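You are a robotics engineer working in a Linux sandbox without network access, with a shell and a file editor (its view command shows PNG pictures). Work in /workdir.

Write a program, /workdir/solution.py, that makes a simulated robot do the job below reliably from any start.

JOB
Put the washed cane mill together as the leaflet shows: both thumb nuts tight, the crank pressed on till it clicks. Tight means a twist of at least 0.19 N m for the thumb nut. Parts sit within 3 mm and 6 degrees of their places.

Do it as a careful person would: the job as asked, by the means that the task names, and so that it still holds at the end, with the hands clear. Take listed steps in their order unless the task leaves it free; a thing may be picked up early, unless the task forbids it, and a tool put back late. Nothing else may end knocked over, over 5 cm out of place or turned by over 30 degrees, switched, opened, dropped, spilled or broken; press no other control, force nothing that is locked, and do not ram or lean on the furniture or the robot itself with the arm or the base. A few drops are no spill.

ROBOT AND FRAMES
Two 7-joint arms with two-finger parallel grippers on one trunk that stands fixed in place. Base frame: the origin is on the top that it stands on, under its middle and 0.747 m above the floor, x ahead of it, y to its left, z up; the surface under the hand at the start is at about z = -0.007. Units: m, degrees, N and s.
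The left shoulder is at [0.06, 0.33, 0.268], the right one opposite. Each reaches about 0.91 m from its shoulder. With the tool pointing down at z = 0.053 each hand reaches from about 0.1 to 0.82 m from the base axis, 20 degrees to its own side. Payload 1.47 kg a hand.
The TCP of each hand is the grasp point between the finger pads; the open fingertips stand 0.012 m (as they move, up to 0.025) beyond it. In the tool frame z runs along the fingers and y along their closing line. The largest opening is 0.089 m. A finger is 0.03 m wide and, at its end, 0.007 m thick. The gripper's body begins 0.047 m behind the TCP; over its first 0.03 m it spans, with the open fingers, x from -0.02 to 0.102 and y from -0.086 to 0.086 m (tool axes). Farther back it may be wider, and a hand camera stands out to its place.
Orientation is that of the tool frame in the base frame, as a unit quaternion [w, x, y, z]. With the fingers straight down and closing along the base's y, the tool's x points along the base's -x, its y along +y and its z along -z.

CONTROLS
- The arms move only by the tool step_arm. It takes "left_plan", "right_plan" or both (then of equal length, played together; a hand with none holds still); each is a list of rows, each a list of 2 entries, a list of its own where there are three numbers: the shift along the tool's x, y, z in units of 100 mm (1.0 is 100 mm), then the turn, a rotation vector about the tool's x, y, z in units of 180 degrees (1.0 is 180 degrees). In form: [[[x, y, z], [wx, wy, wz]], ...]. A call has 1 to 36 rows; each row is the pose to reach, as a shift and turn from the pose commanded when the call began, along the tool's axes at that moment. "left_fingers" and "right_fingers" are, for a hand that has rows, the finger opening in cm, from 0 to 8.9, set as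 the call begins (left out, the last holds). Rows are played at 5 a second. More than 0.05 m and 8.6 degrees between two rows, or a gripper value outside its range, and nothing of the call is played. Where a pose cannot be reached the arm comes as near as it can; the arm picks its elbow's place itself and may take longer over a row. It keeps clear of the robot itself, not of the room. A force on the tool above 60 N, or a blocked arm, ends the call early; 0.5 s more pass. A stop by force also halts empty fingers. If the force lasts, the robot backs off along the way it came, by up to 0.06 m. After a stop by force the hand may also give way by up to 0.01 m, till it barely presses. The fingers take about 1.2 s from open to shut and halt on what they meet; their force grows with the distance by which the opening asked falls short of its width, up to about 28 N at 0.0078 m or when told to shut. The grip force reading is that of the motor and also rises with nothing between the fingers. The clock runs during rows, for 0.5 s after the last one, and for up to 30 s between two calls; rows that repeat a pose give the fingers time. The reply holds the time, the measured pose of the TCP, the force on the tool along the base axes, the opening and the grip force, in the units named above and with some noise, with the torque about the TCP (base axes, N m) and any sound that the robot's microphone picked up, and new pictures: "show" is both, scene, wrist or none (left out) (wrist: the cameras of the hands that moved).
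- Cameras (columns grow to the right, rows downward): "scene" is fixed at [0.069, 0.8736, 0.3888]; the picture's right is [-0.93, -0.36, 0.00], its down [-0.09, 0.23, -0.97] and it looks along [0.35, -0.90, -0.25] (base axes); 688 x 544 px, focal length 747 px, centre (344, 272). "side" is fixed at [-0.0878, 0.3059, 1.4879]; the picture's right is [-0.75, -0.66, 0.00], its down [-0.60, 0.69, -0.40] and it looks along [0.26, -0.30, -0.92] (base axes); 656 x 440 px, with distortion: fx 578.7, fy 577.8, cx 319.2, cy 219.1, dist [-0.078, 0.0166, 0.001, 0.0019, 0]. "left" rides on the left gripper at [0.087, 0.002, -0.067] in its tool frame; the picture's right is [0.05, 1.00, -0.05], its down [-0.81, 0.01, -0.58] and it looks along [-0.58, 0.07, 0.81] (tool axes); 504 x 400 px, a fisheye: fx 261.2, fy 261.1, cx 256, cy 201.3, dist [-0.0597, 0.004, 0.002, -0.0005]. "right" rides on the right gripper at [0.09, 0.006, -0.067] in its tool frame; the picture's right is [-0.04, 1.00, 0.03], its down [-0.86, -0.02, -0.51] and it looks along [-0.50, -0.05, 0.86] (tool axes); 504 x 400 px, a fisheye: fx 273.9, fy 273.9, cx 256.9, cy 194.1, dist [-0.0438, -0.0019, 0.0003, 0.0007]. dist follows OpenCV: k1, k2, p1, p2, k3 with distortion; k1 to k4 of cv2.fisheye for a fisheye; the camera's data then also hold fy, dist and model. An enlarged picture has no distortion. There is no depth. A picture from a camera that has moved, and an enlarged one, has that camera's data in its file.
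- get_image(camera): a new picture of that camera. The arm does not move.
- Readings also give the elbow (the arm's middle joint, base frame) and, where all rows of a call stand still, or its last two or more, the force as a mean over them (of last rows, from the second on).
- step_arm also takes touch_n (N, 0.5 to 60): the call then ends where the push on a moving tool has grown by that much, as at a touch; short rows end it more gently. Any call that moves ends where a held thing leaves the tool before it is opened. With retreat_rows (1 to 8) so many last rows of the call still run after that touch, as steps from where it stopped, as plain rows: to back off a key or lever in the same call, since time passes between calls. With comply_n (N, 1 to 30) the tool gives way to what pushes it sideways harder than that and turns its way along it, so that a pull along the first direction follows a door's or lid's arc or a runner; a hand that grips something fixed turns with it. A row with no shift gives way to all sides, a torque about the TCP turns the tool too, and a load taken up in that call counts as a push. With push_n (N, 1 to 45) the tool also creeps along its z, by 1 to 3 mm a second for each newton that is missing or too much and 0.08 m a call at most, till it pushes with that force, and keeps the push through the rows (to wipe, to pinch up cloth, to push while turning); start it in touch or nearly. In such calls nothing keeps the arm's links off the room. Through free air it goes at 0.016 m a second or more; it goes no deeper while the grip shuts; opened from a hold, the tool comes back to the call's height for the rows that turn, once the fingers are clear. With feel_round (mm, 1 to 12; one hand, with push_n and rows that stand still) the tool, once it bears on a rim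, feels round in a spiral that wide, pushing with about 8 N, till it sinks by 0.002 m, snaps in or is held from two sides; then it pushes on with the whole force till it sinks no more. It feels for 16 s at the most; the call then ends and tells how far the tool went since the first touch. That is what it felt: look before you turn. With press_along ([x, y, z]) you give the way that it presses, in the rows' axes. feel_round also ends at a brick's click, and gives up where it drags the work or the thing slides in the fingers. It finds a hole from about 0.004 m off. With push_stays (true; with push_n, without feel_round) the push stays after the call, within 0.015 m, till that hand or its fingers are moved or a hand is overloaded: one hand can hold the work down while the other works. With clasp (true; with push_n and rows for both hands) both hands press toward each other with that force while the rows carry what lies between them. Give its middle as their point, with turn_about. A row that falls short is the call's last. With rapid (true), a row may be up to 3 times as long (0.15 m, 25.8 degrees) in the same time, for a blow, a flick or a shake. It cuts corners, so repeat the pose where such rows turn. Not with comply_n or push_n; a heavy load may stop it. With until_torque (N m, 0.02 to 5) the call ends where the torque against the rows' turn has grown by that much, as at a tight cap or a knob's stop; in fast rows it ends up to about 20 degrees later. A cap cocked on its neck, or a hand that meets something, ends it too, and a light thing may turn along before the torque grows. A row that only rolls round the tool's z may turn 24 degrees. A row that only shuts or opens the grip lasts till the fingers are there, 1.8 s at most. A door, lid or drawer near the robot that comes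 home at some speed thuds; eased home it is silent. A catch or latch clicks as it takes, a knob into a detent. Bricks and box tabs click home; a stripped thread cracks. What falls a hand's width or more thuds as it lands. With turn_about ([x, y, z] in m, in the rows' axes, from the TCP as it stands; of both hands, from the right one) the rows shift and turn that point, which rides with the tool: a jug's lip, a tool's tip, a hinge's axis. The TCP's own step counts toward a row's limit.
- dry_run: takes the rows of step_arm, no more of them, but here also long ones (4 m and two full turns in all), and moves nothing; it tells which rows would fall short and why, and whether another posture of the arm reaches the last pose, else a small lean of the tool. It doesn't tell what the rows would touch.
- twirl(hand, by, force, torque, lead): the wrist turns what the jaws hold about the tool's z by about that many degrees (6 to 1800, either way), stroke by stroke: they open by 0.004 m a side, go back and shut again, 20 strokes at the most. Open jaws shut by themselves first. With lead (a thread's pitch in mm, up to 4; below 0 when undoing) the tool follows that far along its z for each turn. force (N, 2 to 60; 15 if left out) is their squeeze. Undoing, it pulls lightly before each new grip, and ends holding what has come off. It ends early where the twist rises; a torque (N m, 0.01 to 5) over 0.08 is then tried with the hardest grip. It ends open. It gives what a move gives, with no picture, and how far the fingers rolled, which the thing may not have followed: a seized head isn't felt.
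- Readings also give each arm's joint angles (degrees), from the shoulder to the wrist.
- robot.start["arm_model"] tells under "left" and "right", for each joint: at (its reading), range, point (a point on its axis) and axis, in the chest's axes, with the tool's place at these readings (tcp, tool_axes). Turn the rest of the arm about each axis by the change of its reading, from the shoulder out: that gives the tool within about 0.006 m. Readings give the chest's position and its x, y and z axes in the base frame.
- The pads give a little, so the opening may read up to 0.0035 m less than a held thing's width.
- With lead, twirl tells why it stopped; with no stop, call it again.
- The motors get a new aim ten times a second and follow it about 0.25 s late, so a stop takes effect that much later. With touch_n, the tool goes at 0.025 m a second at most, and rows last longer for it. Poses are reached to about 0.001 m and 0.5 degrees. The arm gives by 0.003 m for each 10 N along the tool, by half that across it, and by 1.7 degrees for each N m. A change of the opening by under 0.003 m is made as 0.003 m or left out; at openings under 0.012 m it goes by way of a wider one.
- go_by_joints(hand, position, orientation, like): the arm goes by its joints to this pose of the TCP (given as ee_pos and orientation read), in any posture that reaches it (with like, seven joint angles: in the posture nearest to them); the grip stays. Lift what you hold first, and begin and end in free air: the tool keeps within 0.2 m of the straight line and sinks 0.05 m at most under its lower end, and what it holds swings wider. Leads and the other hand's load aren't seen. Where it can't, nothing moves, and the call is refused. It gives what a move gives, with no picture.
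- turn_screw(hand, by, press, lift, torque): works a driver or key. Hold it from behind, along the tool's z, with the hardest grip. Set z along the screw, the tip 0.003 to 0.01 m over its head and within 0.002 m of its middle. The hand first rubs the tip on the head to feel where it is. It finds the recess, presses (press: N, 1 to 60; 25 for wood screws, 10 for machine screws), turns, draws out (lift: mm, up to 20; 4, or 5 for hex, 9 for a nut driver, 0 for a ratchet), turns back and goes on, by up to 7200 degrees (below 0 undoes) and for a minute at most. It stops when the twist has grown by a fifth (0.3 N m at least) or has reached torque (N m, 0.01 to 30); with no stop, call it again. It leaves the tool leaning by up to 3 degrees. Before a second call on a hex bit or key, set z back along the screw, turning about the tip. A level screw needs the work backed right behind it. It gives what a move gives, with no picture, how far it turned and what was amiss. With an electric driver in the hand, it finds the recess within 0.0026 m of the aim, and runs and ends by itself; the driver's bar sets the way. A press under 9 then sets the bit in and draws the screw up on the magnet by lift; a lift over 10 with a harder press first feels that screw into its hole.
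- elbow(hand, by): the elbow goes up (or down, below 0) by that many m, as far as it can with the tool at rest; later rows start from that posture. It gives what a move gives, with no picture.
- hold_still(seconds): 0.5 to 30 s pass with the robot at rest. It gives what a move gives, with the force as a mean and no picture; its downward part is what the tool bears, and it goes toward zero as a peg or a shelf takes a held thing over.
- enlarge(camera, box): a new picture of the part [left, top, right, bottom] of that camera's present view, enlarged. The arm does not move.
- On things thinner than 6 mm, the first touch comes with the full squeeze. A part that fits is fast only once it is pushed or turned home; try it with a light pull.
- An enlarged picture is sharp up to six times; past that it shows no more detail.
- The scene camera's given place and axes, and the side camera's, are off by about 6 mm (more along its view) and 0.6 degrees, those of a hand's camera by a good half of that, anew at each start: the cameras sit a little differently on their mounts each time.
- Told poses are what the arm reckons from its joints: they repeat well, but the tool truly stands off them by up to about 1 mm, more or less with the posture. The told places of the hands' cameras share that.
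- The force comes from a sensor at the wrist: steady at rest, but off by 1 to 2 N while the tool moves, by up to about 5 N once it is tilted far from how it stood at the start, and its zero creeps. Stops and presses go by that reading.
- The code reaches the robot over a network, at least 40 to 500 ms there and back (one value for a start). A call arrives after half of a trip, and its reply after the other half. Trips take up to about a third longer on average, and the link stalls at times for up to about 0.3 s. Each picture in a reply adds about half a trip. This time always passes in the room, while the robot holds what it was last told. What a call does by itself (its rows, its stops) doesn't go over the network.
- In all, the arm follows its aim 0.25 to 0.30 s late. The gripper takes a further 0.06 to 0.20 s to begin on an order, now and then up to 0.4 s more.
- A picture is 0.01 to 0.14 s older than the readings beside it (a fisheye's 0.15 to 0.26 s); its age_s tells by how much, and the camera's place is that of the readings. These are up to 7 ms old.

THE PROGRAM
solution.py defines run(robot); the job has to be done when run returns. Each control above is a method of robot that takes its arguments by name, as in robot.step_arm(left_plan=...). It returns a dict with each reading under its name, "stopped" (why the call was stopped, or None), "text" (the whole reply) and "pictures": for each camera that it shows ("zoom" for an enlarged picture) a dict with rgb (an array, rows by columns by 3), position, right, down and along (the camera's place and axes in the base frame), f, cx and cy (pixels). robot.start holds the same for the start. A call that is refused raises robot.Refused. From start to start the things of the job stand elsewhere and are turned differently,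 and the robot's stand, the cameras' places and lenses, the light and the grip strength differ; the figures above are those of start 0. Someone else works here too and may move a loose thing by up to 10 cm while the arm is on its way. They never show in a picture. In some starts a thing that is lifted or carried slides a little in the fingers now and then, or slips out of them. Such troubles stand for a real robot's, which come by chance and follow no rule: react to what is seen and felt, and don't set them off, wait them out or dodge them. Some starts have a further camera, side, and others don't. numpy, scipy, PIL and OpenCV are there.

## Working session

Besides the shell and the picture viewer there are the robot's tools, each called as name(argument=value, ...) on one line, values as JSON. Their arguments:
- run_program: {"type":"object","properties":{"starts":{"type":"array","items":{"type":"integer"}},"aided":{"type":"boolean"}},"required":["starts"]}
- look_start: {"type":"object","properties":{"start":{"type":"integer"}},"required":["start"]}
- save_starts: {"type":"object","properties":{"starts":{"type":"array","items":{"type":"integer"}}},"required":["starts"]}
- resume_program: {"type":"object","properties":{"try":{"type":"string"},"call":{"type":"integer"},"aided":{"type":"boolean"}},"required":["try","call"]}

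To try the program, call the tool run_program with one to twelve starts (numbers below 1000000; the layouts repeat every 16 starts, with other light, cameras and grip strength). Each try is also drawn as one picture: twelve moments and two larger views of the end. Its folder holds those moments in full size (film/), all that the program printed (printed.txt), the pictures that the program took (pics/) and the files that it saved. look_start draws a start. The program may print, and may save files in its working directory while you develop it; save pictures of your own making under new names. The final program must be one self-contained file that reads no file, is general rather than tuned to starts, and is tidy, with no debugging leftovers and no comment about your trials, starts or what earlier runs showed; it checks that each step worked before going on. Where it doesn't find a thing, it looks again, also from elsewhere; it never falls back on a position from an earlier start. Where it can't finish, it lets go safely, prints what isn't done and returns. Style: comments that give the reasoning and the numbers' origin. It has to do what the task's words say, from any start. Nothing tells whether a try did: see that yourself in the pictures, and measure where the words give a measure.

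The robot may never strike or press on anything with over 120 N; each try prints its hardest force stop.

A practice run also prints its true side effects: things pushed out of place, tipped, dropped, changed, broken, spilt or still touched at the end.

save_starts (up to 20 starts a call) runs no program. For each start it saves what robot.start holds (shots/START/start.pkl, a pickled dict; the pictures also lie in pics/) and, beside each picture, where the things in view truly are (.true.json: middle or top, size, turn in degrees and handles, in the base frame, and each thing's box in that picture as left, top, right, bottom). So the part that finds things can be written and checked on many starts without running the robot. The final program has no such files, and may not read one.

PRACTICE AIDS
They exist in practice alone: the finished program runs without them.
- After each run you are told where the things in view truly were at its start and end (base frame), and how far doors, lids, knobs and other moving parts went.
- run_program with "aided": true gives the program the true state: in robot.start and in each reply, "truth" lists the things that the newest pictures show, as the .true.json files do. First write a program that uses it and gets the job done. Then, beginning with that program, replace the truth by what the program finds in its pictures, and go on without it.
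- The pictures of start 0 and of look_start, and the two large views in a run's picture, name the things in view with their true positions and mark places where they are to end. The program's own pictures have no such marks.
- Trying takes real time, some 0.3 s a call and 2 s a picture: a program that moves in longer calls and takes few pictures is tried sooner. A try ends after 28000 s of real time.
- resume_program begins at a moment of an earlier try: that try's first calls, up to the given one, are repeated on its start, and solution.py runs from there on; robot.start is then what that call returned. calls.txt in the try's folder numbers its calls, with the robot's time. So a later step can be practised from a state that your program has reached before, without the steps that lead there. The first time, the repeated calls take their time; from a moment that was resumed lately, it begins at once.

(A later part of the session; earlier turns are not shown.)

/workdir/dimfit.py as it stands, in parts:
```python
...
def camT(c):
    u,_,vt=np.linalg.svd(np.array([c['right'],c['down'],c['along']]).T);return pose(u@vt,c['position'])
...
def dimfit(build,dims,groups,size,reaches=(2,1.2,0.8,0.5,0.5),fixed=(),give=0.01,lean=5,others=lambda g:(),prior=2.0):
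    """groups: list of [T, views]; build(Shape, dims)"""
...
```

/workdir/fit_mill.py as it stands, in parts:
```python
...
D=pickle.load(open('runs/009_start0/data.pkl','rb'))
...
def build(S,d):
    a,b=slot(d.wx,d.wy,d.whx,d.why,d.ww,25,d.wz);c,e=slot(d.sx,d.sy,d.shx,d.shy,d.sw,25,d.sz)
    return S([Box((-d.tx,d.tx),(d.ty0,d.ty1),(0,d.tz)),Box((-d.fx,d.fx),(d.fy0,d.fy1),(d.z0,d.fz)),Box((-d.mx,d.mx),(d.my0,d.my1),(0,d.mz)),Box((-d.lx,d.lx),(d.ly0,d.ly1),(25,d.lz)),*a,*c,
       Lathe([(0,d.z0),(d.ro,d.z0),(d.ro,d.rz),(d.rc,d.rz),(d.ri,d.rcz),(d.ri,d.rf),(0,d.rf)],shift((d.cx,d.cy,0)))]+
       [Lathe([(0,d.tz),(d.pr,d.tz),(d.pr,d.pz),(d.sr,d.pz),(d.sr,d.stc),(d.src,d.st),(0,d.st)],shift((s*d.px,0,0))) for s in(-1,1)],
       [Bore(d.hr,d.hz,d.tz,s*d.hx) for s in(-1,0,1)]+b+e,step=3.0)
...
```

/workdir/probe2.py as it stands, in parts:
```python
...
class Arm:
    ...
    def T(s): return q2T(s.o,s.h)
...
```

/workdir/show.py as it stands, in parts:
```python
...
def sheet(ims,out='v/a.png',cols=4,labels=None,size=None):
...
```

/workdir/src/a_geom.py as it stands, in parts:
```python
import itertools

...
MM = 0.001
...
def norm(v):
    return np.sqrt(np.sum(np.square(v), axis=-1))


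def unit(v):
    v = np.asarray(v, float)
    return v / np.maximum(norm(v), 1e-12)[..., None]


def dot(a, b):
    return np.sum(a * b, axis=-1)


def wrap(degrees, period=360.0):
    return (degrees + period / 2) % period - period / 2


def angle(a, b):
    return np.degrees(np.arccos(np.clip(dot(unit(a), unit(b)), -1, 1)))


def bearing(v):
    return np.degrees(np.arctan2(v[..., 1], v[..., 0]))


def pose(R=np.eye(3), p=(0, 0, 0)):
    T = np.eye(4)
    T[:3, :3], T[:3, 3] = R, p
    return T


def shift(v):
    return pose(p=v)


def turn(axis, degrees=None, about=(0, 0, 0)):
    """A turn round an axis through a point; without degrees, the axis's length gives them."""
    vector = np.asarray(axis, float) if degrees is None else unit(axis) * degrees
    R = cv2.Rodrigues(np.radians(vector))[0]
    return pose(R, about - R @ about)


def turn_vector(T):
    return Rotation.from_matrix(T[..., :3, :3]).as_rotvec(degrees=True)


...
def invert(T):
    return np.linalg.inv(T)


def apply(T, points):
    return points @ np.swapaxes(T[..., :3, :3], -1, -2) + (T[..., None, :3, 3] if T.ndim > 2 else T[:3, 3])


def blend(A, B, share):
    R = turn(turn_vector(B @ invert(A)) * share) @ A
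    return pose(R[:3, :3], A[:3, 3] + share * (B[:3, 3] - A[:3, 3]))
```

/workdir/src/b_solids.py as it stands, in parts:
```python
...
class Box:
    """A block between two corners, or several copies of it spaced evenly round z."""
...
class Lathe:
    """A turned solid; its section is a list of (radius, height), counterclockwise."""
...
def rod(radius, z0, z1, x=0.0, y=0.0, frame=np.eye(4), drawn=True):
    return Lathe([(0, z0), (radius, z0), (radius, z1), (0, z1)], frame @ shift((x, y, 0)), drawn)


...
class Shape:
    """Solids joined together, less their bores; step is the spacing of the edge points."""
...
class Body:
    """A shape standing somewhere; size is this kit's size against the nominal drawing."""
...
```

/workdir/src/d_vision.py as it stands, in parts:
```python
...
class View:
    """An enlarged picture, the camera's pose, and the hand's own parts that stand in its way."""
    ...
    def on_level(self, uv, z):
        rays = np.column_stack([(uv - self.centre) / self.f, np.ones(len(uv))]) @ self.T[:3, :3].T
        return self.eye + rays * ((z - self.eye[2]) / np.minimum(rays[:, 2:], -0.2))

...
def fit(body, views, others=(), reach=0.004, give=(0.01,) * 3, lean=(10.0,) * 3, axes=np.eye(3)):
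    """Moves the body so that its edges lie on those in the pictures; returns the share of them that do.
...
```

```bash
cd /workdir; cat probe2.py; python3 -c "
import pickle,json
s=pickle.load(open('shots/0/start.pkl','rb'));print(json.dumps(s['arm_model']['right'],default=lambda a:a.tolist()));print([k for k in s])
for t in json.load(open('shots/0/pics/000_scene.true.json')): print(t)
" | cut -c1-1500
```

```text
UPPER, FORE, FORE_SKEW, WRIST_OUT, WRIST_BACK = 0.2977, 0.3512, np.radians(12.75), 0.076, 0.247
def posture(S,T):
    z=T[...,:3,2]; F=T[...,:3,3]-WRIST_BACK*z; W=F
    for i in range(12):
        d=W-S; out=unit(d*[1,1,0]); L=norm(d); Lc=np.clip(L,0.06,UPPER+FORE-1e-4)
        el=np.arcsin(d[...,2]/L)
        up=el+np.arccos((UPPER**2+Lc**2-FORE**2)/(2*UPPER*Lc)); fo=el-np.arccos((FORE**2+Lc**2-UPPER**2)/(2*FORE*Lc))-FORE_SKEW
        a=out*np.cos(fo)[...,None]+Z*np.sin(fo)[...,None]; n=np.cross(out,Z)
        u0=unit(np.cross(n,z))
        u=unit(a-dot(a,z)[...,None]*z) if i else u0
        W=F-WRIST_OUT*u if i==0 else (W+F-WRIST_OUT*u)/2
    j5=angle(np.cross(z,u),n); j6=angle(a,z); x=T[...,:3,0]
    j7=np.degrees(np.arctan2(dot(np.cross(u,x),z),dot(u,x)))
    return L,j5,j6,j7,np.hypot(d[...,0],d[...,1])
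def q2T(o,h):
    q=o[h+'_orientation'];return pose(Rotation.from_quat([q[1],q[2],q[3],q[0]]).as_matrix(),o[h+'_ee_pos'])
OUT=np.diag([1.,-1,-1,1])
class Arm:
    def __init__(s,robot,h):
        s.r=robot;s.h=h;s.o=robot.start;s.S=np.array([0.06,0.33 if h=='left' else -0.33,0.268])
        s.c=c=robot.start['pictures'][h]; s.mount=invert(s.T)@pose(np.array([c['right'],c['down'],c['along']]).T,c['position'])
    @property
    def T(s): return q2T(s.o,s.h)
    def play(s,Ts,**k):
        for i in range(0,len(Ts),36):
            I=invert(s.T);rows=[[list((I@T)[:3,3]*10),list(turn_vector(I@T)/180)] for T in Ts[i:i+36]]
            s.o=s.r.step_arm(**{s.h+'_plan':rows},**k)
        return s.o
    def split(s,T):
        az=bearing(T[:3,3]-s.S); L=turn(Z,-az)@T; sw=swing(-Z,L[:3,2]); roll=turn_vector(invert(sw@OUT)@L)[2]
        j7=posture(s.S,T)[3]
        return np.r_[T[:3,3],turn_vector(sw),j7+wrap(roll-j7)]
    def go(s,T,**k):
        a,b=s.split(s.T),s.split(T)
        j=s.o[s.h+'_joint angles'][6]*(1 if s.h=='right' else -1); a[6]=j+wrap(a[6]-j)
        def at(t):
            v=a+t*(b-a);return pose((turn(Z,bearing(v[:3]-s.S))@turn(v[3:6])@OUT@turn(Z,v[6]))[:3,:3],v[:3])
        n=1
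        while True:
            Ts=[at(i/n) for i in range(n+1)]
            if all(norm(A[:3,3]-B[:3,3])<0.047 and norm(turn_vector(invert(A)@B))<8 for A,B in zip(Ts,Ts[1:])):break
            n+=1
        o=s.play(Ts[1:]+[T,T],**k); e=invert(T)@s.T
        if norm(e[:3,3])>0.002 or o['stopped'] or VERB: print(s.h,np.round(T[:3,3],2),np.round(norm(e[:3,3])*1e3,1),o['stopped'],o[s.h+'_joint angles'],np.round(posture(s.S,T),2))
    def station(s,target,az,tilt,dist,roll=0):
        C=turn(Z,az)@turn(Y,-tilt)@pose(np.array([[0,1,0],[1,0,0],[0,0,-1.]]).T)@turn(Z,roll); C[:3,3]=np.array(target)-C[:3,2]*dist
        return C@invert(s.mount)
    def ok(s,T):
        L,j5,j6,j7,r=posture(s.S,T); return 0.2<L<0.63 and j5<75 and j6>15 and abs(j7)<165 and r>0.18
    def zoom(s,target,half):
        x=apply(invert(s.T@s.mount),np.array(target))
        pts=np.array([x+[a*half,b*half,0] for a,b in((-1,0),(1,0),(0,1),(0,-1))])
        r=np.hypot(pts[:,0],pts[:,1]);th=np.arctan2(r,pts[:,2]);k=s.c['dist']
        td=th*(1+k[0]*th**2+k[1]*th**4+k[2]*th**6+k[3]*th**8)
        u=s.c['cx']+s.c['f']*td*pts[:,0]/r;v=s.c['cy']+s.c['fy']*td*pts[:,1]/r
        try: return s.r.enlarge(camera=s.h,box=[max(0,int(u.min())),max(0,int(v.min())),min(504,int(u.max()+1)),min(400,int(v.max()+1))])
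        except s.r.Refused as e: print(e)
VERB=False
{"at": [-53.24, -22.96, 15.14, 114.72, 5.85, 87.54, 140.51], "range": [[-175.0, 175.0], [-116.0, 118.0], [-175.0, 175.0], [-3.0, 181.0], [-175.0, 175.0], [-95.0, 178.0], [-175.0, 175.0]], "point": [[0.06, -0.33, 0.0], [0.06, -0.33, 0.0], [-0.0084, -0.2384, 0.2698], [0.0305, -0.2676, 0.2896], [0.3021, -0.4813, 0.3519], [0.3021, -0.4813, 0.3519], [0.3608, -0.5296, 0.2549]], "axis": [[0.0, 0.0, 1.0], [0.8012, 0.5984, 0.0], [-0.2334, 0.3125, 0.9208], [0.6294, 0.7704, -0.1019], [0.7709, -0.6355, -0.043], [0.6361, 0.7716, 0.0], [-0.0001, 0.0001, -1.0]], "slides": [false, false, false, false, false, false, false], "tcp": [0.3607, -0.5296, 0.1051], "tool_axes": [[-1.0, 0.0002, 0.0001], [0.0002, 1.0, 0.0001], [-0.0001, 0.0001, -1.0]]}
['stopped', 'text', 't', 'left_ee_pos', 'left_orientation', 'left_ft_force', 'left_torque', 'left_gripper_width', 'left_gripper_force', 'left_joint angles', 'left_elbow', 'right_ee_pos', 'right_orientation', 'right_ft_force', 'right_torque', 'right_gripper_width', 'right_gripper_force', 'right_joint angles', 'right_elbow', 'chest position', 'chest axes', 'pictures', 'arm_model']
time_s
things
```

```bash
cd /workdir
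export OPENBLAS_NUM_THREADS=1; cat > /tmp/t.py <<'E'
import sys;sys.path.insert(0,'/workdir')
from fit_mill import *
idx=[i for i,d in enumerate(D) if d['name']=='hand'];print(idx,[i for i,d in enumerate(D) if d['name']=='short'],[i for i,d in enumerate(D) if d['name']=='crank'])
sheet([D[i]['pic']['rgb'][::-1,::-1] for i in idx],cols=4,labels=idx,size=380)
E
python3 /tmp/t.py
```

```text
[187, 188, 189, 190, 191, 192] [15, 23, 31, 39, 47, 55, 63, 71, 79, 95, 104, 113, 122, 131, 140, 149, 158, 167, 176, 185] [96, 105, 114, 123, 132, 141, 150, 159, 168, 177, 186]
```

View /workdir/v/a.png

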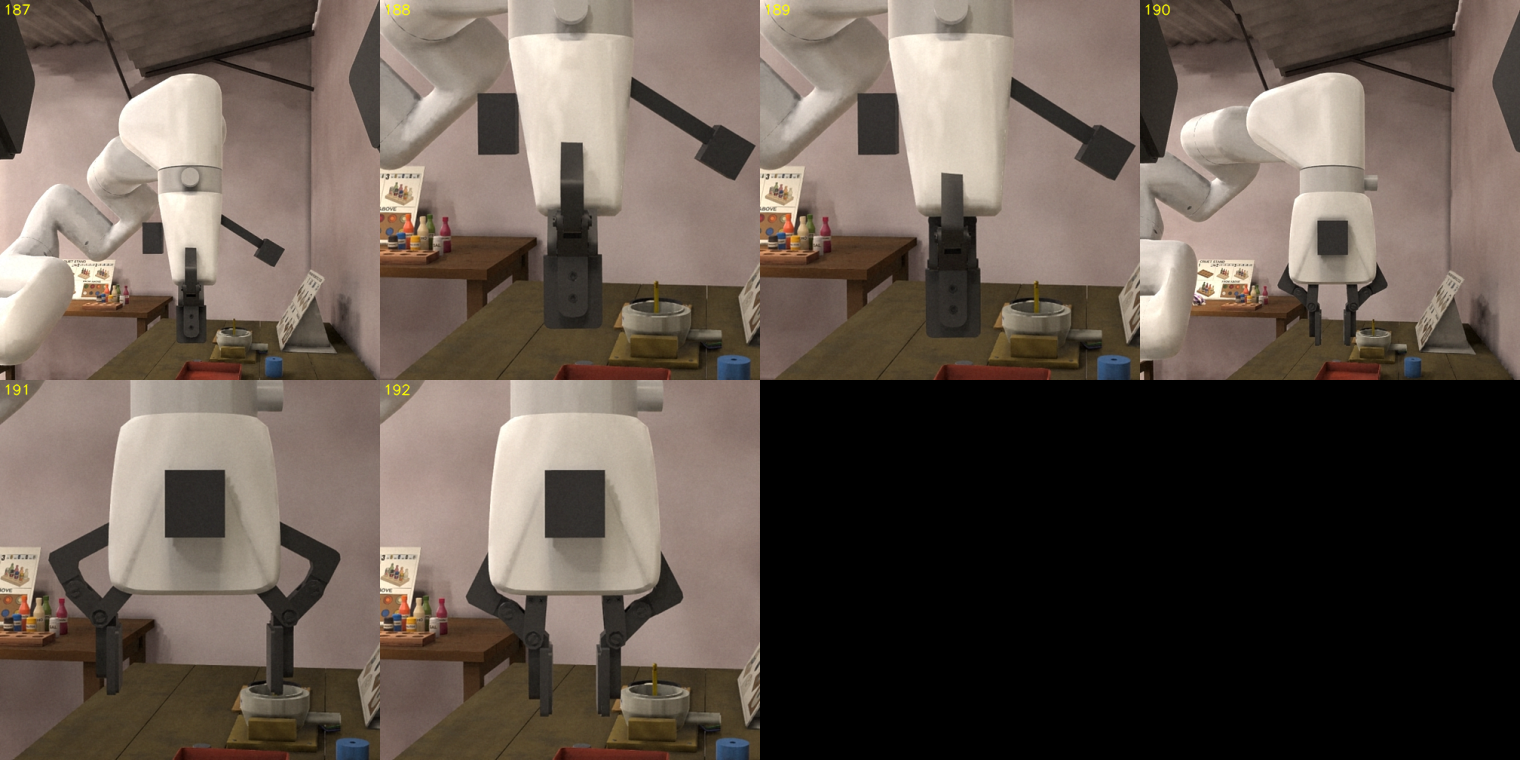

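```bash
cd /workdir; ls runs; grep -h -B1 go_by runs/*/calls.txt | cut -c1-200| head -40; head -c 2500 runs/008_start0/printed.txt; cat shots/0/pics/000_scene.true.json | python3 -c "
import json,sys
for t in json.load(sys.stdin)['things']: print(t)"
```

```text
002_start0
003_start0
005_start0
006_start13
006_start14
006_start27
007_start1
007_start10
007_start12
007_start15
007_start2
007_start3
007_start4
007_start5
007_start6
007_start7
007_start8
007_start9
008_start0
009_start0
1 1.4 s step_arm
2 5.2 s go_by_joints
3 7.0 s step_arm
4 10.6 s go_by_joints
--
1 1.6 s step_arm
2 5.0 s go_by_joints
3 6.2 s step_arm
4 9.5 s go_by_joints
--
1 1.4 s step_arm
2 4.7 s go_by_joints
3 6.4 s step_arm
4 9.5 s go_by_joints
--
1 1.4 s step_arm
2 4.8 s go_by_joints
3 6.2 s step_arm
4 9.6 s go_by_joints
--
1 1.6 s step_arm
2 5.3 s go_by_joints
3 6.8 s step_arm
4 10.3 s go_by_joints
--
1 1.3 s step_arm
2 4.9 s go_by_joints
3 6.3 s step_arm
4 9.8 s go_by_joints
--
1 1.2 s step_arm
2 4.4 s go_by_joints
3 6.0 s step_arm
4 9.7 s go_by_joints
--
1 1.4 s step_arm
2 4.9 s go_by_joints
3 6.6 s step_arm
4 10.0 s go_by_joints
--
Traceback (most recent call last):
  File "solution.py", line 153, in run
    for sg in(-1,1): z(a,'finger',apply(a.T,np.array([0,sg*(w/200+0.005),0.0])),0.03)
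                     ~^^^^^^^^^^^^^^^^^^^^^^^^^^^^^^^^^^^^^^^^^^^^^^^^^^^^^^^^^^^^^^^
  File "solution.py", line 146, in z
    if o: data.append(dict(name=name,hand=a.h,T=q2T(o,a.h),other=q2T(o,'left' if a.h=='right' else 'right'),w=o[a.h+'_gripper_width'],wo=o[('left' if a.h=='right' else 'right')+'_gripper_width'],pic=o['pictures']['zoom']))
                                                ~~~^^^^^^^
  File "solution.py", line 97, in q2T
    q=o[h+'_orientation'];return pose(Rotation.from_quat([q[1],q[2],q[3],q[0]]).as_matrix(),o[h+'_ee_pos'])
      ~^^^^^^^^^^^^^^^^^^
KeyError: 'left_orientation'
{'name': 'short-axle roller', 'centre': [0.48, -0.138, 0.051], 'size': [0.061, 0.06, 0.116], 'yaw': -14.0, 'tilt': 0, 'foot_top_z': [-0.007, 0.109], 'box': [316, 276, 356, 350]}
{'name': 'long-axle roller', 'centre': [0.346, 0.36, 0.063], 'size': [0.061, 0.06, 0.141], 'yaw': -150.0, 'tilt': 0, 'foot_top_z': [-0.007, 0.134], 'box': [226, 398, 298, 544]}
{'name': 'short-axle roller', 'centre': [0.139, -0.002, 0.051], 'size': [0.061, 0.06, 0.116], 'yaw': -66.0, 'tilt': 0, 'foot_top_z': [-0.007, 0.109], 'box': [531, 329, 563, 422]}
{'name': 'flanged bush', 'centre': [0.22, -0.025, 0.003], 'size': [0.027, 0.027, 0.02], 'yaw': -8.0, 'tilt': 0, 'foot_top_z': [-0.007, 0.012], 'box': [479, 385, 501, 406]}
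{'name': 'flanged bush', 'centre': [0.244, -0.084, 0.003], 'size': [0.027, 0.027, 0.02], 'yaw': -116.0, 'tilt': 0, 'foot_top_z': [-0.007, 0.012], 'box': [471, 367, 491, 386]}
{'name': 'flanged bush', 'centre': [0.543, -0.065, 0.003], 'size': [0.027, 0.027, 0.02], 'yaw': 47.0, 'tilt': 0, 'foot_top_z': [-0.007, 0.012], 'box': [268, 344, 287, 361]}
{'name': 'flanged bush', 'centre': [0.424, -0.05, 0.003], 'size': [0.027, 0.027, 0.02], 'yaw': -96.0, 'tilt': 0, 'foot_top_z': [-0.007, 0.012], 'box': [339, 358, 358, 376]}
{'name': 'flanged bush', 'centre': [0.48, 0.319, 0.003], 'size': [0.027, 0.027, 0.02], 'yaw': 169.0, 'tilt': 0, 'foot_top_z': [-0.007, 0.012], 'box': [148, 470, 176, 500]}
{'name': 'flanged bush', 'centre': [0.585, 0.104, 0.003], 'size': [0.027, 0.027, 0.02], 'yaw': 61.0, 'tilt': 0, 'foot_top_z': [-0.007, 0.012], 'box': [180, 380, 202, 401]}
{'name': 'mill top plate', 'centre': [0.201, -0.431, 0.014], 'size': [0.25, 0.041, 0.012], 'yaw': -91.0, 'tilt': 0, 'foot_top_z': [0.008, 0.02], 'box': [521, 284, 559, 330]}
{'name': 'feed plate', 'centre': [0.333, -0.521, 0.035], 'size': [0.049, 0.005, 0.072], 'yaw': -94.0, 'tilt': 0, 'foot_top_z': [-0.001, 0.071], 'box': [476, 254, 486, 296]}
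{'name': 'juice chute', 'centre': [0.407, -0.664, 0.002], 'size': [0.027, 0.059, 0.028], 'yaw': -176.0, 'tilt': 20, 'foot_top_z': [-0.021, 0.026], 'box': [450, 259, 455, 278]}
{'name': 'tasting cup', 'centre': [0.444, -0.415, 0.008], 'size': [0.051, 0.051, 0.031], 'yaw': -5.0, 'tilt': 0, 'foot_top_z': [-0.007, 0.024], 'box': [401, 285, 423, 308]}
{'name': 'juice strainer', 'centre': [0.276, -0.66, 0.002], 'size': [0.054, 0.054, 0.019], 'yaw': -48.0, 'tilt': 0, 'foot_top_z': [-0.007, 0.011], 'box': [508, 270, 534, 284]}
{'name': 'thumb nut', 'centre': [0.351, -0.389, 0.006], 'size': [0.029, 0.029, 0.016], 'yaw': -127.0, 'tilt': 0, 'foot_top_z': [-0.001, 0.014], 'box': [447, 300, 453, 308]}
{'name': 'thumb nut', 'centre': [0.429, -0.552, 0.001], 'size': [0.029, 0.029, 0.016], 'yaw': -20.0, 'tilt': 0, 'foot_top_z': [-0.007, 0.008], 'box': [428, 278, 443, 288]}
```

```bash
cd /workdir; cat > src/f_arm.py <<'EOF'
# ----------------------------------------------------------------------------
# An arm with its hand and camera
# ----------------------------------------------------------------------------

# From arm_model: shoulder to elbow, elbow to wrist, the two offsets from there to the TCP,
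# and the angles by which the roll joints' axes lie off the two links.
UPPER_ARM, FOREARM, WRIST_OUT, WRIST_BACK = 0.2977, 0.3512, 0.076, 0.247
UPPER_SKEW, FORE_SKEW = 10.2, 12.75
WIDEST = 0.089
DOWN = np.diag([1.0, -1, -1, 1])    # fingers down, camera toward +x


class Trouble(Exception):
    """A step did not go as planned; the caller looks again and plans anew."""


def fingertip(width):
    """How far the tips stand beyond the TCP: they ride on 55 mm links, from 12 mm when open to 25 mm."""
    return np.sqrt(0.055 ** 2 - (width / 2 - 0.009) ** 2) - 0.030


def camera_pose(picture):
    u, _, vt = np.linalg.svd(np.array([picture["right"], picture["down"], picture["along"]]).T)
    return pose(u @ vt, picture["position"])


@functools.cache
def finger_shape(width_mm):
    tip = fingertip(width_mm * MM) / MM
    return Shape([Box((-17, 17), (width_mm / 2 - 1.5, width_mm / 2 + 9), (tip - 43, tip + 1)),
                  Box((-10, 10), (width_mm / 2, width_mm / 2 + 17), (tip - 75, tip - 4))], step=10)


class Arm:
    def __init__(self, robot, side):
        self.robot, self.side = robot, side
        self.shoulder = np.add(robot.start["chest position"], robot.start["arm_model"][side]["point"][0])
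        # The left arm's roll joints count the other way round.
        self.signs = np.array([1] * 7 if side == "right" else [-1, 1, -1, 1, -1, 1, -1])
        self.lens = robot.start["pictures"][side]
        self.read(robot.start)
        self.mount = invert(self.T) @ camera_pose(self.lens)
        self.correction = np.eye(4)     # from the camera's told pose to its true one
        self.held = self.hold = None    # the part in the fingers, and its pose in the tool frame

    def read(self, reply):
        w, x, y, z = reply[self.side + "_orientation"]
        self.T = pose(Rotation.from_quat([x, y, z, w]).as_matrix(), reply[self.side + "_ee_pos"])
        self.width = reply[self.side + "_gripper_width"]
        self.force, self.torque = np.array(reply[self.side + "_ft_force"]), np.array(reply[self.side + "_torque"])
        self.joints = self.signs * reply[self.side + "_joint angles"]
        return reply

    def call(self, control, **arguments):
        try:
            reply = self.read(getattr(self.robot, control)(**arguments))
        except self.robot.Refused as refusal:
            raise Trouble(f"{control} was refused: {refusal}") from None
        if self.held:
            self.held.T = self.T @ self.hold
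        return reply

    def posture(self, T):
        """Joint angles, wrist and elbow for tool poses with the elbow straight up, and whether they are in easy reach."""
        x, z = T[..., :3, 0], T[..., :3, 2]
        wrist = flange = T[..., :3, 3] - WRIST_BACK * z - self.shoulder
        for i in range(10):
            out, length = unit(wrist * [1, 1, 0]), np.clip(norm(wrist), 0.06, UPPER_ARM + FOREARM - 1e-4)
            rise = np.arcsin(unit(wrist)[..., 2])
            upper = rise + np.arccos((UPPER_ARM ** 2 + length ** 2 - FOREARM ** 2) / (2 * UPPER_ARM * length))
            fore = (rise - np.arccos((FOREARM ** 2 + length ** 2 - UPPER_ARM ** 2) / (2 * FOREARM * length))
                    - np.radians(FORE_SKEW))
            along, hinge = out * np.cos(fore)[..., None] + Z * np.sin(fore)[..., None], np.cross(out, Z)
            offset = unit(along - dot(along, z)[..., None] * z if i else np.cross(hinge, z))
            change = flange - WRIST_OUT * offset - wrist
            wrist = wrist + change * (0.6 if i else 1)
        bent = np.cross(z, offset)
        j2 = 90 - np.degrees(upper) - UPPER_SKEW
        j5 = np.degrees(np.arctan2(dot(np.cross(hinge, bent), along), dot(hinge, bent)))
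        j7 = np.degrees(np.arctan2(dot(np.cross(offset, x), z), dot(offset, x)))
        joints = np.stack([bearing(out), j2, 0 * j2, 90 - j2 - np.degrees(fore), j5, angle(along, z), j7], -1)
        # Keep off the stretched arm, the straight wrist, the arm's own column and the roll joint's ends (175).
        easy = ((norm(wrist) < 0.635) & (norm(wrist[..., :2]) > 0.125) & (norm(change) < 0.003) & (joints[..., 5] > 13)
                & (np.abs(j5) < 115) & (np.abs(j7) < 155) & (np.abs(joints[..., 0]) < 115))
        return joints, self.shoulder + wrist, easy

    def play(self, poses, fingers=None, **options):
        """Moves through the poses; rows count from the measured pose, so small errors don't pile up."""
        if fingers is not None:
            options[self.side + "_fingers"] = float(np.clip(fingers, 0, WIDEST) * 100)
        for i in range(0, len(poses), 36):
            steps = invert(self.T) @ np.array(poses[i:i + 36])
            rows = np.stack([steps[:, :3, 3] * 10, turn_vector(steps) / 180], axis=1)
            reply = self.call("step_arm", **{self.side + "_plan": rows.tolist()}, **options)
            if reply["stopped"]:
                break
        return reply

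    def look(self, points):
        """An enlarged picture that takes in these points."""
        q = apply(invert(self.T @ self.mount @ self.correction), np.asarray(points))
        off_axis = np.arctan2(norm(q[:, :2]), q[:, 2])
        bent = off_axis * np.polyval([*self.lens["dist"][::-1], 1], off_axis ** 2)
        uv = unit(q[:, :2]) * bent[:, None] * [self.lens["f"], self.lens["fy"]] + [self.lens["cx"], self.lens["cy"]]
        limit = np.array(self.lens["rgb"].shape[1::-1])
        # No use in enlarging over six times; a box that is too wide can't be undistorted.
        half = np.clip(np.ptp(uv, axis=0).max() / 2, limit[0] / 12, 170)
        middle = np.clip((uv.min(0) + uv.max(0)) / 2, half, limit - half)
        box = [int(v) for v in (*(middle - half), *(middle + half))]
        picture = self.robot.enlarge(camera=self.side, box=box)["pictures"]["zoom"]
        # The camera's axes are told with one more digit than the tool's.
        self.T = camera_pose(picture) @ invert(self.mount)
        fingers = [Body(finger_shape(round(self.width / MM)), self.T @ turn(Z, a)) for a in (0, 180)]
        return View(picture, camera_pose(picture) @ self.correction, fingers)


def line(A, B, step=0.045):
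    """Rows from A to B (without A), within the limits of 0.05 m and 8.6 degrees a row."""
    n = int(max(norm(B[:3, 3] - A[:3, 3]) / step, norm(turn_vector(B @ invert(A))) / 8)) + 1
    return [blend(A, B, (i + 1) / n) for i in range(n)]


EOF
sed -i 's/^import itertools/import functools\nimport itertools/' src/a_geom.py
cat > probe3.py <<'EOF'
import pickle
np.set_printoptions(precision=1,suppress=True,linewidth=170)
def log(*a): print(*a,file=open('log.txt','a'))
def jgo(a,T):
    j,_,ok=a.posture(T);q=Rotation.from_matrix(T[:3,:3]).as_quat()
    o=a.call('go_by_joints',hand=a.side,position=T[:3,3].tolist(),orientation=q[[3,0,1,2]].tolist(),like=(j*a.signs).tolist())
    log('jgo',a.side,ok,o['t'],j,a.joints,(a.T[:3,3]-T[:3,3])/MM,o['stopped'])
def go(a,T,step=0.045,**k):
    o=a.play(line(a.T,T,step)+[T,T],**k)
    if norm(a.T[:3,3]-T[:3,3])>0.001 or o['stopped']: log('go',a.side,o['t'],a.posture(T)[0],a.joints,(a.T[:3,3]-T[:3,3])/MM,o['stopped'])
    return o
def ball(p,r): return np.array(p)+r*np.r_[np.eye(3),-np.eye(3)]
def station(a,target,az,tilt,dist,roll=0):
    C=turn(Z,az)@turn(Y,-tilt)@pose(np.array([[0,1,0],[1,0,0],[0,0,-1.]]).T)@turn(Z,roll); C[:3,3]=np.array(target)-C[:3,2]*dist
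    return C@invert(a.mount)
def at(T,z): T=T.copy();T[2,3]=z;return T
def arms(robot):
    L,R=Arm(robot,'left'),Arm(robot,'right');c=pickle.load(open('/workdir/cal0.pkl','rb'));L.correction,R.correction=c['left'],c['right'];return L,R,c
data=[]
def snap(a,name,p,r,holder=None):
    v=a.look(ball(p,r));data.append(dict(name=name,side=a.side,T=a.T,w=a.width,C=v.T,pic=dict(rgb=v.rgb,f=v.f,cx=v.centre[0]+.5,cy=v.centre[1]+.5),H=holder and holder.T,hw=holder and holder.width));return v
EOF
export OPENBLAS_NUM_THREADS=1; cat > /tmp/t.py <<'E'
import sys;sys.path.insert(0,'/workdir')
from fit_mill import *
c=pickle.load(open('cal0.pkl','rb'))
idx=[96,105,114,123,132,141,150,159,168,177,186,140,149,158,167,176]
sheet([D[i]['pic']['rgb'][::-1,::-1] for i in idx],cols=4,labels=idx,size=378)
E
python3 /tmp/t.py
```

```text
(no output)
```

View /workdir/v/a.png

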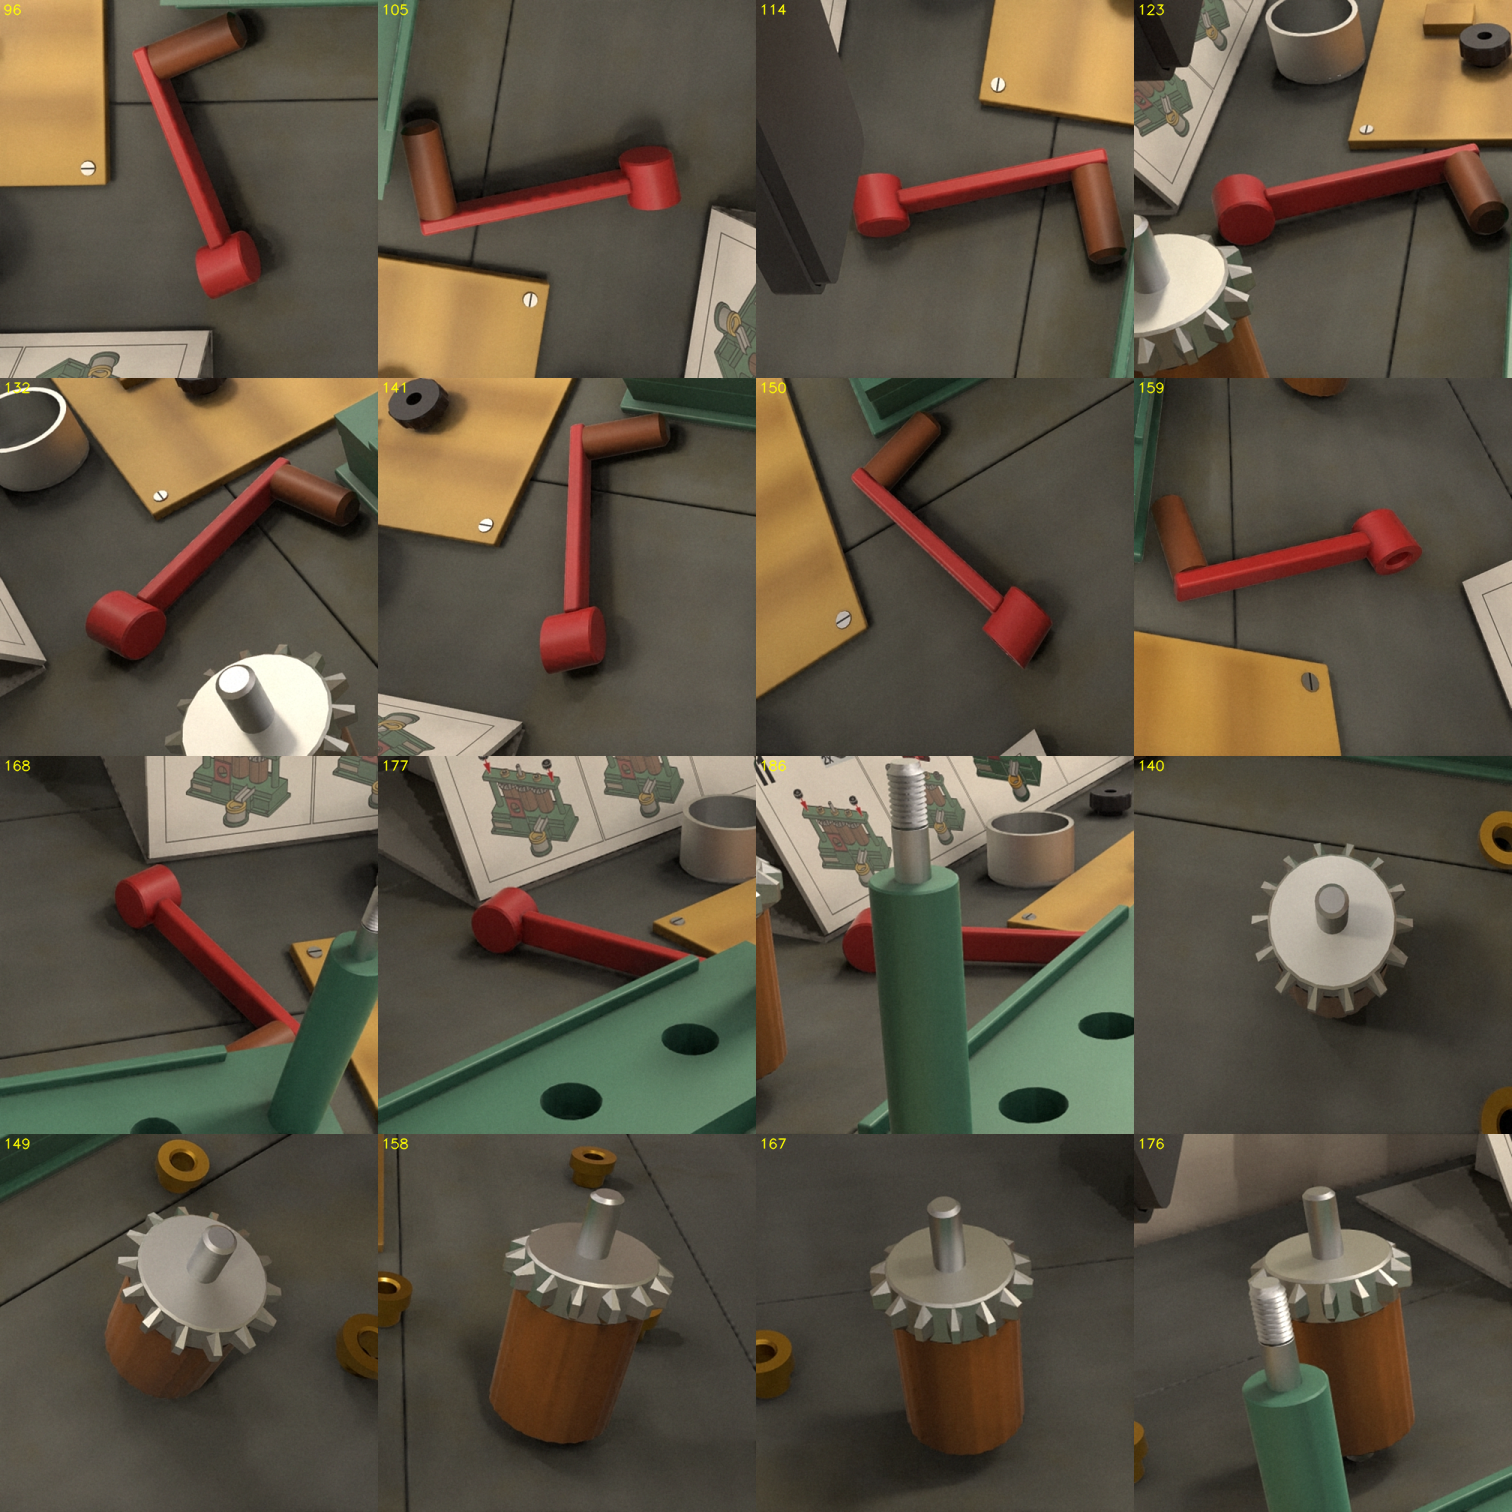

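```bash
cd /workdir; export OPENBLAS_NUM_THREADS=1; cat > fit_crank.py <<'E'
from fit_mill import *
c=pickle.load(open('cal0.pkl','rb'))
def cb(S,d): return S([Lathe([(d.br,0),(d.hr,0),(d.hr,d.hh),(0,d.hh),(0,16),(d.br,16)]),Box((9,d.ax),(-d.ay,d.ay),(d.a0,d.a1)),rod(d.gr,d.a1,d.gh,d.gx)])
dims=dict(br=6.2,hr=12.2,hh=22.1,ax=112.1,ay=7.1,a0=8.1,a1=15.1,gr=9.1,gh=59.2,gx=102.5)
vs=[View(D[i]['pic'],camT(D[i]['pic'])@c['right'],fingers(D[i]['T'],D[i]['w'])) for i in(96,105,114,123,132,141,150,159,168,177)]
k=504/378
h,e,t=vs[0].on_level(503-np.array([[228,265],[152,68],[240,30.]])*k,0.005)
x=unit(e-h);z=unit(t-e-x*dot(t-e,x));T=pose(np.array([x,np.cross(z,x),z]).T,h-z*0.011)
md,Ts,meta=pickle.load(open('mill_fit.pkl','rb'));mill=Body(build(Shape,NS(**md)),c['M'],c['size'])
b=Body(cb(Shape,NS(**dims)),T,1.028);print(fit(b,vs,[mill],0.006))
g=[[b.T,[v]] for v in vs]
sh=dimfit(cb,dims,g,1.028,give=0.0003,lean=0.1,others=lambda g:[mill])
b.shape=sh;print(fit(b,vs,[mill],0.002));np.set_printoptions(precision=4);print(b.T);pickle.dump(b.T,open('crank0.pkl','wb'))
E
python3 fit_crank.py
cat > p_show.py <<'E'
def run(robot):
    L,R,c=arms(robot); tr=robot.start['truth']
    import json; tr=json.load(open('/workdir/shots/0/pics/000_scene.true.json'))['things']
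    K=pickle.load(open('/workdir/crank0.pkl','rb'))
    def th(i): return np.array(tr[i]['centre']),tr[i]['foot_top_z'][1],tr[i]['yaw']
    jobs=[('roller',0,0.012,0.017,20),('bush',5,0.027,0.006,20),('nut',14,0.029,0.007,0),('cup',12,0.051,0.012,-70),('strainer',13,0.054,0.006,-50),('feed',10,0.005,0.014,-94),('top',9,0.041,0.010,-91),('chute',11,0.027,0.020,4),('crank',None,0.007,0,0)]
    S=np.array([0.40,-0.06,0.34])
    try:
      for name,i,w,deep,yaw in jobs:
        if i is None: p=apply(K,np.array([0.06,0,0.0118]));tipz=-0.002;yaw=wrap(bearing(K[:3,0]),180)
        else: p,top,_=th(i);tipz=top-deep
        G=shift([p[0],p[1],tipz+fingertip(w)])@turn(Z,yaw)@DOWN
        jgo(R,at(G,0.32));go(R,shift([0,0,0.09])@G,fingers=w+0.02);snap(R,name+'_hover',p,0.06);f0=R.force
        go(R,shift([0,0,0.03])@G);snap(R,name+'_near',p,0.045);go(R,G,touch_n=6)
        o=R.play([R.T],fingers=0);log(name,'width',R.width,o['t'],o['right_gripper_force'],R.force-f0)
        G1=R.T;go(R,shift([0,0,0.09])@G1);R.call('hold_still',seconds=1);log(name,'weight',np.round(R.force-f0,2).tolist(),R.width)
        off=p-G[:3,3];snap(R,name+'_held',R.T[:3,3]+off,0.045,R)
        go(R,at(G,0.34));rad={'roller':0.075,'top':0.13,'crank':0.075,'feed':0.05}.get(name,0.038)
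        jgo(R,shift(S)@turn(Z,-45)@DOWN)
        for el,yaws in((68,(-45,0,45,90)),(112,(90,45,0,-45,-90))):
            T=station(L,S+[0,0,off[2]],-75,el,0.26 if name=='top' else 0.22,180);jgo(L,T)
            for y in yaws:
                go(R,shift(S)@turn(Z,y)@DOWN);snap(L,name,S+[0,0,off[2]],rad,R)
        jgo(R,at(G1,0.34));go(R,shift([0,0,0.01])@G1);go(R,G1,0.002);R.play([R.T],fingers=w+0.015);go(R,at(G1,0.32))
    finally: pickle.dump(data,open('data.pkl','wb'))
E
cat src/a_geom.py src/b_solids.py src/d_vision.py src/f_arm.py probe3.py p_show.py > solution.py
cat > /tmp/t.py <<'E'
exec(open('solution.py').read())
class Rb: start=pickle.load(open('shots/0/start.pkl','rb'))
L,R,c=arms(Rb)
print(L.posture(L.T),L.joints,R.posture(R.T),R.joints)
for el in(68,112):
  for roll in (0,180):
    T=station(L,[0.4,-0.06,0.3],-75,el,0.22,roll);print(el,roll,T[:3,3]*1000,T[:3,2]*100,T[:3,0]*100,L.posture(T)[0],L.posture(T)[1]*1000,L.posture(T)[2])
E
python3 /tmp/t.py
```

```text
0.749645390070922
support 0.84 br=7.40?, hr=12.32, hh=21.18, ax=112.11, ay=6.99, a0=7.94, a1=14.76, gr=9.48, gh=58.29, gx=102.65
0.8064631956912028
[[-0.9775 -0.0272 -0.2092  0.4797]
 [-0.209  -0.0098  0.9779 -0.2804]
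 [-0.0287  0.9996  0.0039  0.0053]
 [ 0.      0.      0.      1.    ]]
(array([-40.9,  10.9,   0. ,  86.5,   0. ,  82.7, 139.1]), array([0.4, 0. , 0.6]), np.True_) [-28.4  11.2 -14.3  86.4   2.8  82.8 137.2] (array([-33.6, -22. ,  -0. , 114.8,   0. ,  87.2, 146.4]), array([ 0.3, -0.5,  0.6]), np.True_) [-53.2 -23.   15.1 114.7   5.9  87.5 140.5]
68 0 [366.1  28.7 372.5] [  9.2 -53.1 -84.3] [-17.1  82.5 -53.8] [ -34.3  -28.    -0.   129.7  -27.3   57.5 -125.1] [274.8 183.7 558. ] True
68 180 [378.9  56.8 313.4] [ 29.8 -92.6  23.3] [-10.7  21.1  97.2] [ -11.3  -18.9   -0.   165.2 -121.7   86.1  153.1] [265.5 288.9 320.4] False
112 0 [359.9  51.7 286.6] [ 20.5 -95.1 -23.3] [ -1.3  23.6 -97.2] [-19.1 -32.1  -0.  161.  -99.2  57.4 -50.1] [252.9 263.2 389.5] True
112 180 [385.   33.8 227.5] [ 18.5 -50.6  84.3] [-26.5  80.   53.8] [ -21.5   51.5    0.   136.2 -121.   152.  -169.3] [332.9 222.9  59.4] False
```

```bash
cd /workdir; sed -i "s/S=np.array(\[0.40,-0.06,0.34\])/S=np.array([0.44,-0.14,0.36])/; s/-75,el,0.26 if name=='top' else 0.22,180)/-62,el,0.32 if name=='top' else 0.26,0)/; s/for el,yaws in((68,(-45,0,45,90)),(112,(90,45,0,-45,-90)))/for el,yaws in((75,(-62,-17,28,73)),(112,(118,73,28,-17,-62)))/" p_show.py; cat src/a_geom.py src/b_solids.py src/d_vision.py src/f_arm.py probe3.py p_show.py > solution.py
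```

```text
(no output)
```

run_program(starts=[0], aided=true)

```text
start 0: the program crashed; ended at 0 s after 1 calls; force stops 0; side effects: none; picture: runs/010_start0/film.png
truly, at the start (base frame, m): short-axle roller middle [0.48, -0.138, 0.051], turned -14.0 degrees; long-axle roller middle [0.346, 0.36, 0.063], turned -150.0 degrees; short-axle roller middle [0.139, -0.002, 0.051], turned -66.0 degrees; flanged bush middle [0.22, -0.025, 0.003], turned -8.0 degrees; flanged bush middle [0.244, -0.084, 0.003], turned -116.0 degrees; flanged bush middle [0.543, -0.065, 0.003], turned 47.0 degrees; flanged bush middle [0.424, -0.05, 0.003], turned -96.0 degrees; flanged bush middle [0.48, 0.319, 0.003], turned 169.0 degrees; flanged bush middle [0.585, 0.104, 0.003], turned 61.0 degrees; mill top plate middle [0.201, -0.431, 0.014], turned -91.0 degrees; feed plate middle [0.333, -0.521, 0.035], turned -94.0 degrees; juice chute middle [0.407, -0.664, 0.002], turned -176.0 degrees; tasting cup middle [0.444, -0.415, 0.008], turned -5.0 degrees; juice strainer middle [0.276, -0.66, 0.002], turned -48.0 degrees; thumb nut middle [0.351, -0.389, 0.006], turned -127.0 degrees; thumb nut middle [0.429, -0.552, 0.001], turned -20.0 degrees
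truly, at the end (base frame, m): short-axle roller middle [0.48, -0.138, 0.051], turned -14.0 degrees; long-axle roller middle [0.346, 0.36, 0.063], turned -150.0 degrees; short-axle roller middle [0.139, -0.002, 0.051], turned -66.0 degrees; flanged bush middle [0.22, -0.025, 0.003], turned -8.0 degrees; flanged bush middle [0.244, -0.084, 0.003], turned -116.0 degrees; flanged bush middle [0.543, -0.065, 0.003], turned 47.0 degrees; flanged bush middle [0.424, -0.05, 0.003], turned -96.0 degrees; flanged bush middle [0.48, 0.319, 0.003], turned 169.0 degrees; flanged bush middle [0.585, 0.104, 0.003], turned 61.0 degrees; mill top plate middle [0.201, -0.431, 0.014], turned -91.0 degrees; feed plate middle [0.333, -0.521, 0.035], turned -94.0 degrees; juice chute middle [0.407, -0.664, 0.002], turned -176.0 degrees; tasting cup middle [0.444, -0.415, 0.008], turned -5.0 degrees; juice strainer middle [0.276, -0.66, 0.002], turned -48.0 degrees; thumb nut middle [0.351, -0.389, 0.006], turned -127.0 degrees; thumb nut middle [0.429, -0.552, 0.001], turned -20.0 degrees
Traceback (most recent call last):
  File "solution.py", line 560, in run
    jgo(R,at(G,0.32));go(R,shift([0,0,0.09])@G,fingers=w+0.02);snap(R,name+'_hover',p,0.06);f0=R.force
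    ~~~^^^^^^^^^^^^^^
  File "solution.py", line 532, in jgo
    o=a.call('go_by_joints',hand=a.side,position=T[:3,3].tolist(),orientation=q[[3,0,1,2]].tolist(),like=(j*a.signs).tolist())
  File "solution.py", line 462, in call
    raise Trouble(f"{control} was refused: {refusal}") from None
<run_path>.Trouble: go_by_joints was refused: it found no way there; nothing moved
```

```bash
cd /workdir; sed -i "s/^    try:\$/    jgo(L,station(L,S,-62,75,0.34))\n    try:/; s/        jgo(R,at(G1,0.34));go/        jgo(L,station(L,S,-62,75,0.34));jgo(R,at(G1,0.34));go/" p_show.py; cat src/a_geom.py src/b_solids.py src/d_vision.py src/f_arm.py probe3.py p_show.py > solution.py
```

```text
(no output)
```

run_program(starts=[0], aided=true)

```text
start 0: the program ran to its end; ended at 501 s after 343 calls; force stops 0; side effects: none; picture: runs/011_start0/film.png
truly, at the start (base frame, m): short-axle roller middle [0.48, -0.138, 0.051], turned -14.0 degrees; long-axle roller middle [0.346, 0.36, 0.063], turned -150.0 degrees; short-axle roller middle [0.139, -0.002, 0.051], turned -66.0 degrees; flanged bush middle [0.22, -0.025, 0.003], turned -8.0 degrees; flanged bush middle [0.244, -0.084, 0.003], turned -116.0 degrees; flanged bush middle [0.543, -0.065, 0.003], turned 47.0 degrees; flanged bush middle [0.424, -0.05, 0.003], turned -96.0 degrees; flanged bush middle [0.48, 0.319, 0.003], turned 169.0 degrees; flanged bush middle [0.585, 0.104, 0.003], turned 61.0 degrees; mill top plate middle [0.201, -0.431, 0.014], turned -91.0 degrees; feed plate middle [0.333, -0.521, 0.035], turned -94.0 degrees; juice chute middle [0.407, -0.664, 0.002], turned -176.0 degrees; tasting cup middle [0.444, -0.415, 0.008], turned -5.0 degrees; juice strainer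 middle [0.276, -0.66, 0.002], turned -48.0 degrees; thumb nut middle [0.351, -0.389, 0.006], turned -127.0 degrees; thumb nut middle [0.429, -0.552, 0.001], turned -20.0 degrees
truly, at the end (base frame, m): short-axle roller middle [0.48, -0.137, 0.051], turned -14.0 degrees; long-axle roller middle [0.346, 0.36, 0.063], turned -150.0 degrees; short-axle roller middle [0.139, -0.002, 0.051], turned -66.0 degrees; flanged bush middle [0.22, -0.025, 0.003], turned -8.0 degrees; flanged bush middle [0.244, -0.084, 0.003], turned -116.0 degrees; flanged bush middle [0.544, -0.065, 0.003], turned 47.0 degrees; flanged bush middle [0.424, -0.05, 0.003], turned -96.0 degrees; flanged bush middle [0.48, 0.319, 0.003], turned 169.0 degrees; flanged bush middle [0.585, 0.104, 0.003], turned 61.0 degrees; mill top plate middle [0.203, -0.431, 0.014], turned -91.0 degrees; feed plate middle [0.337, -0.522, 0.035], turned -94.0 degrees; juice chute middle [0.407, -0.647, 0.002], turned -176.0 degrees; tasting cup middle [0.445, -0.416, 0.008], turned -5.0 degrees; juice strainer middle [0.277, -0.66, 0.002], turned -48.0 degrees; thumb nut middle [0.352, -0.389, 0.006], turned -133.0 degrees; thumb nut middle [0.429, -0.552, 0.001], turned -20.0 degrees
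```

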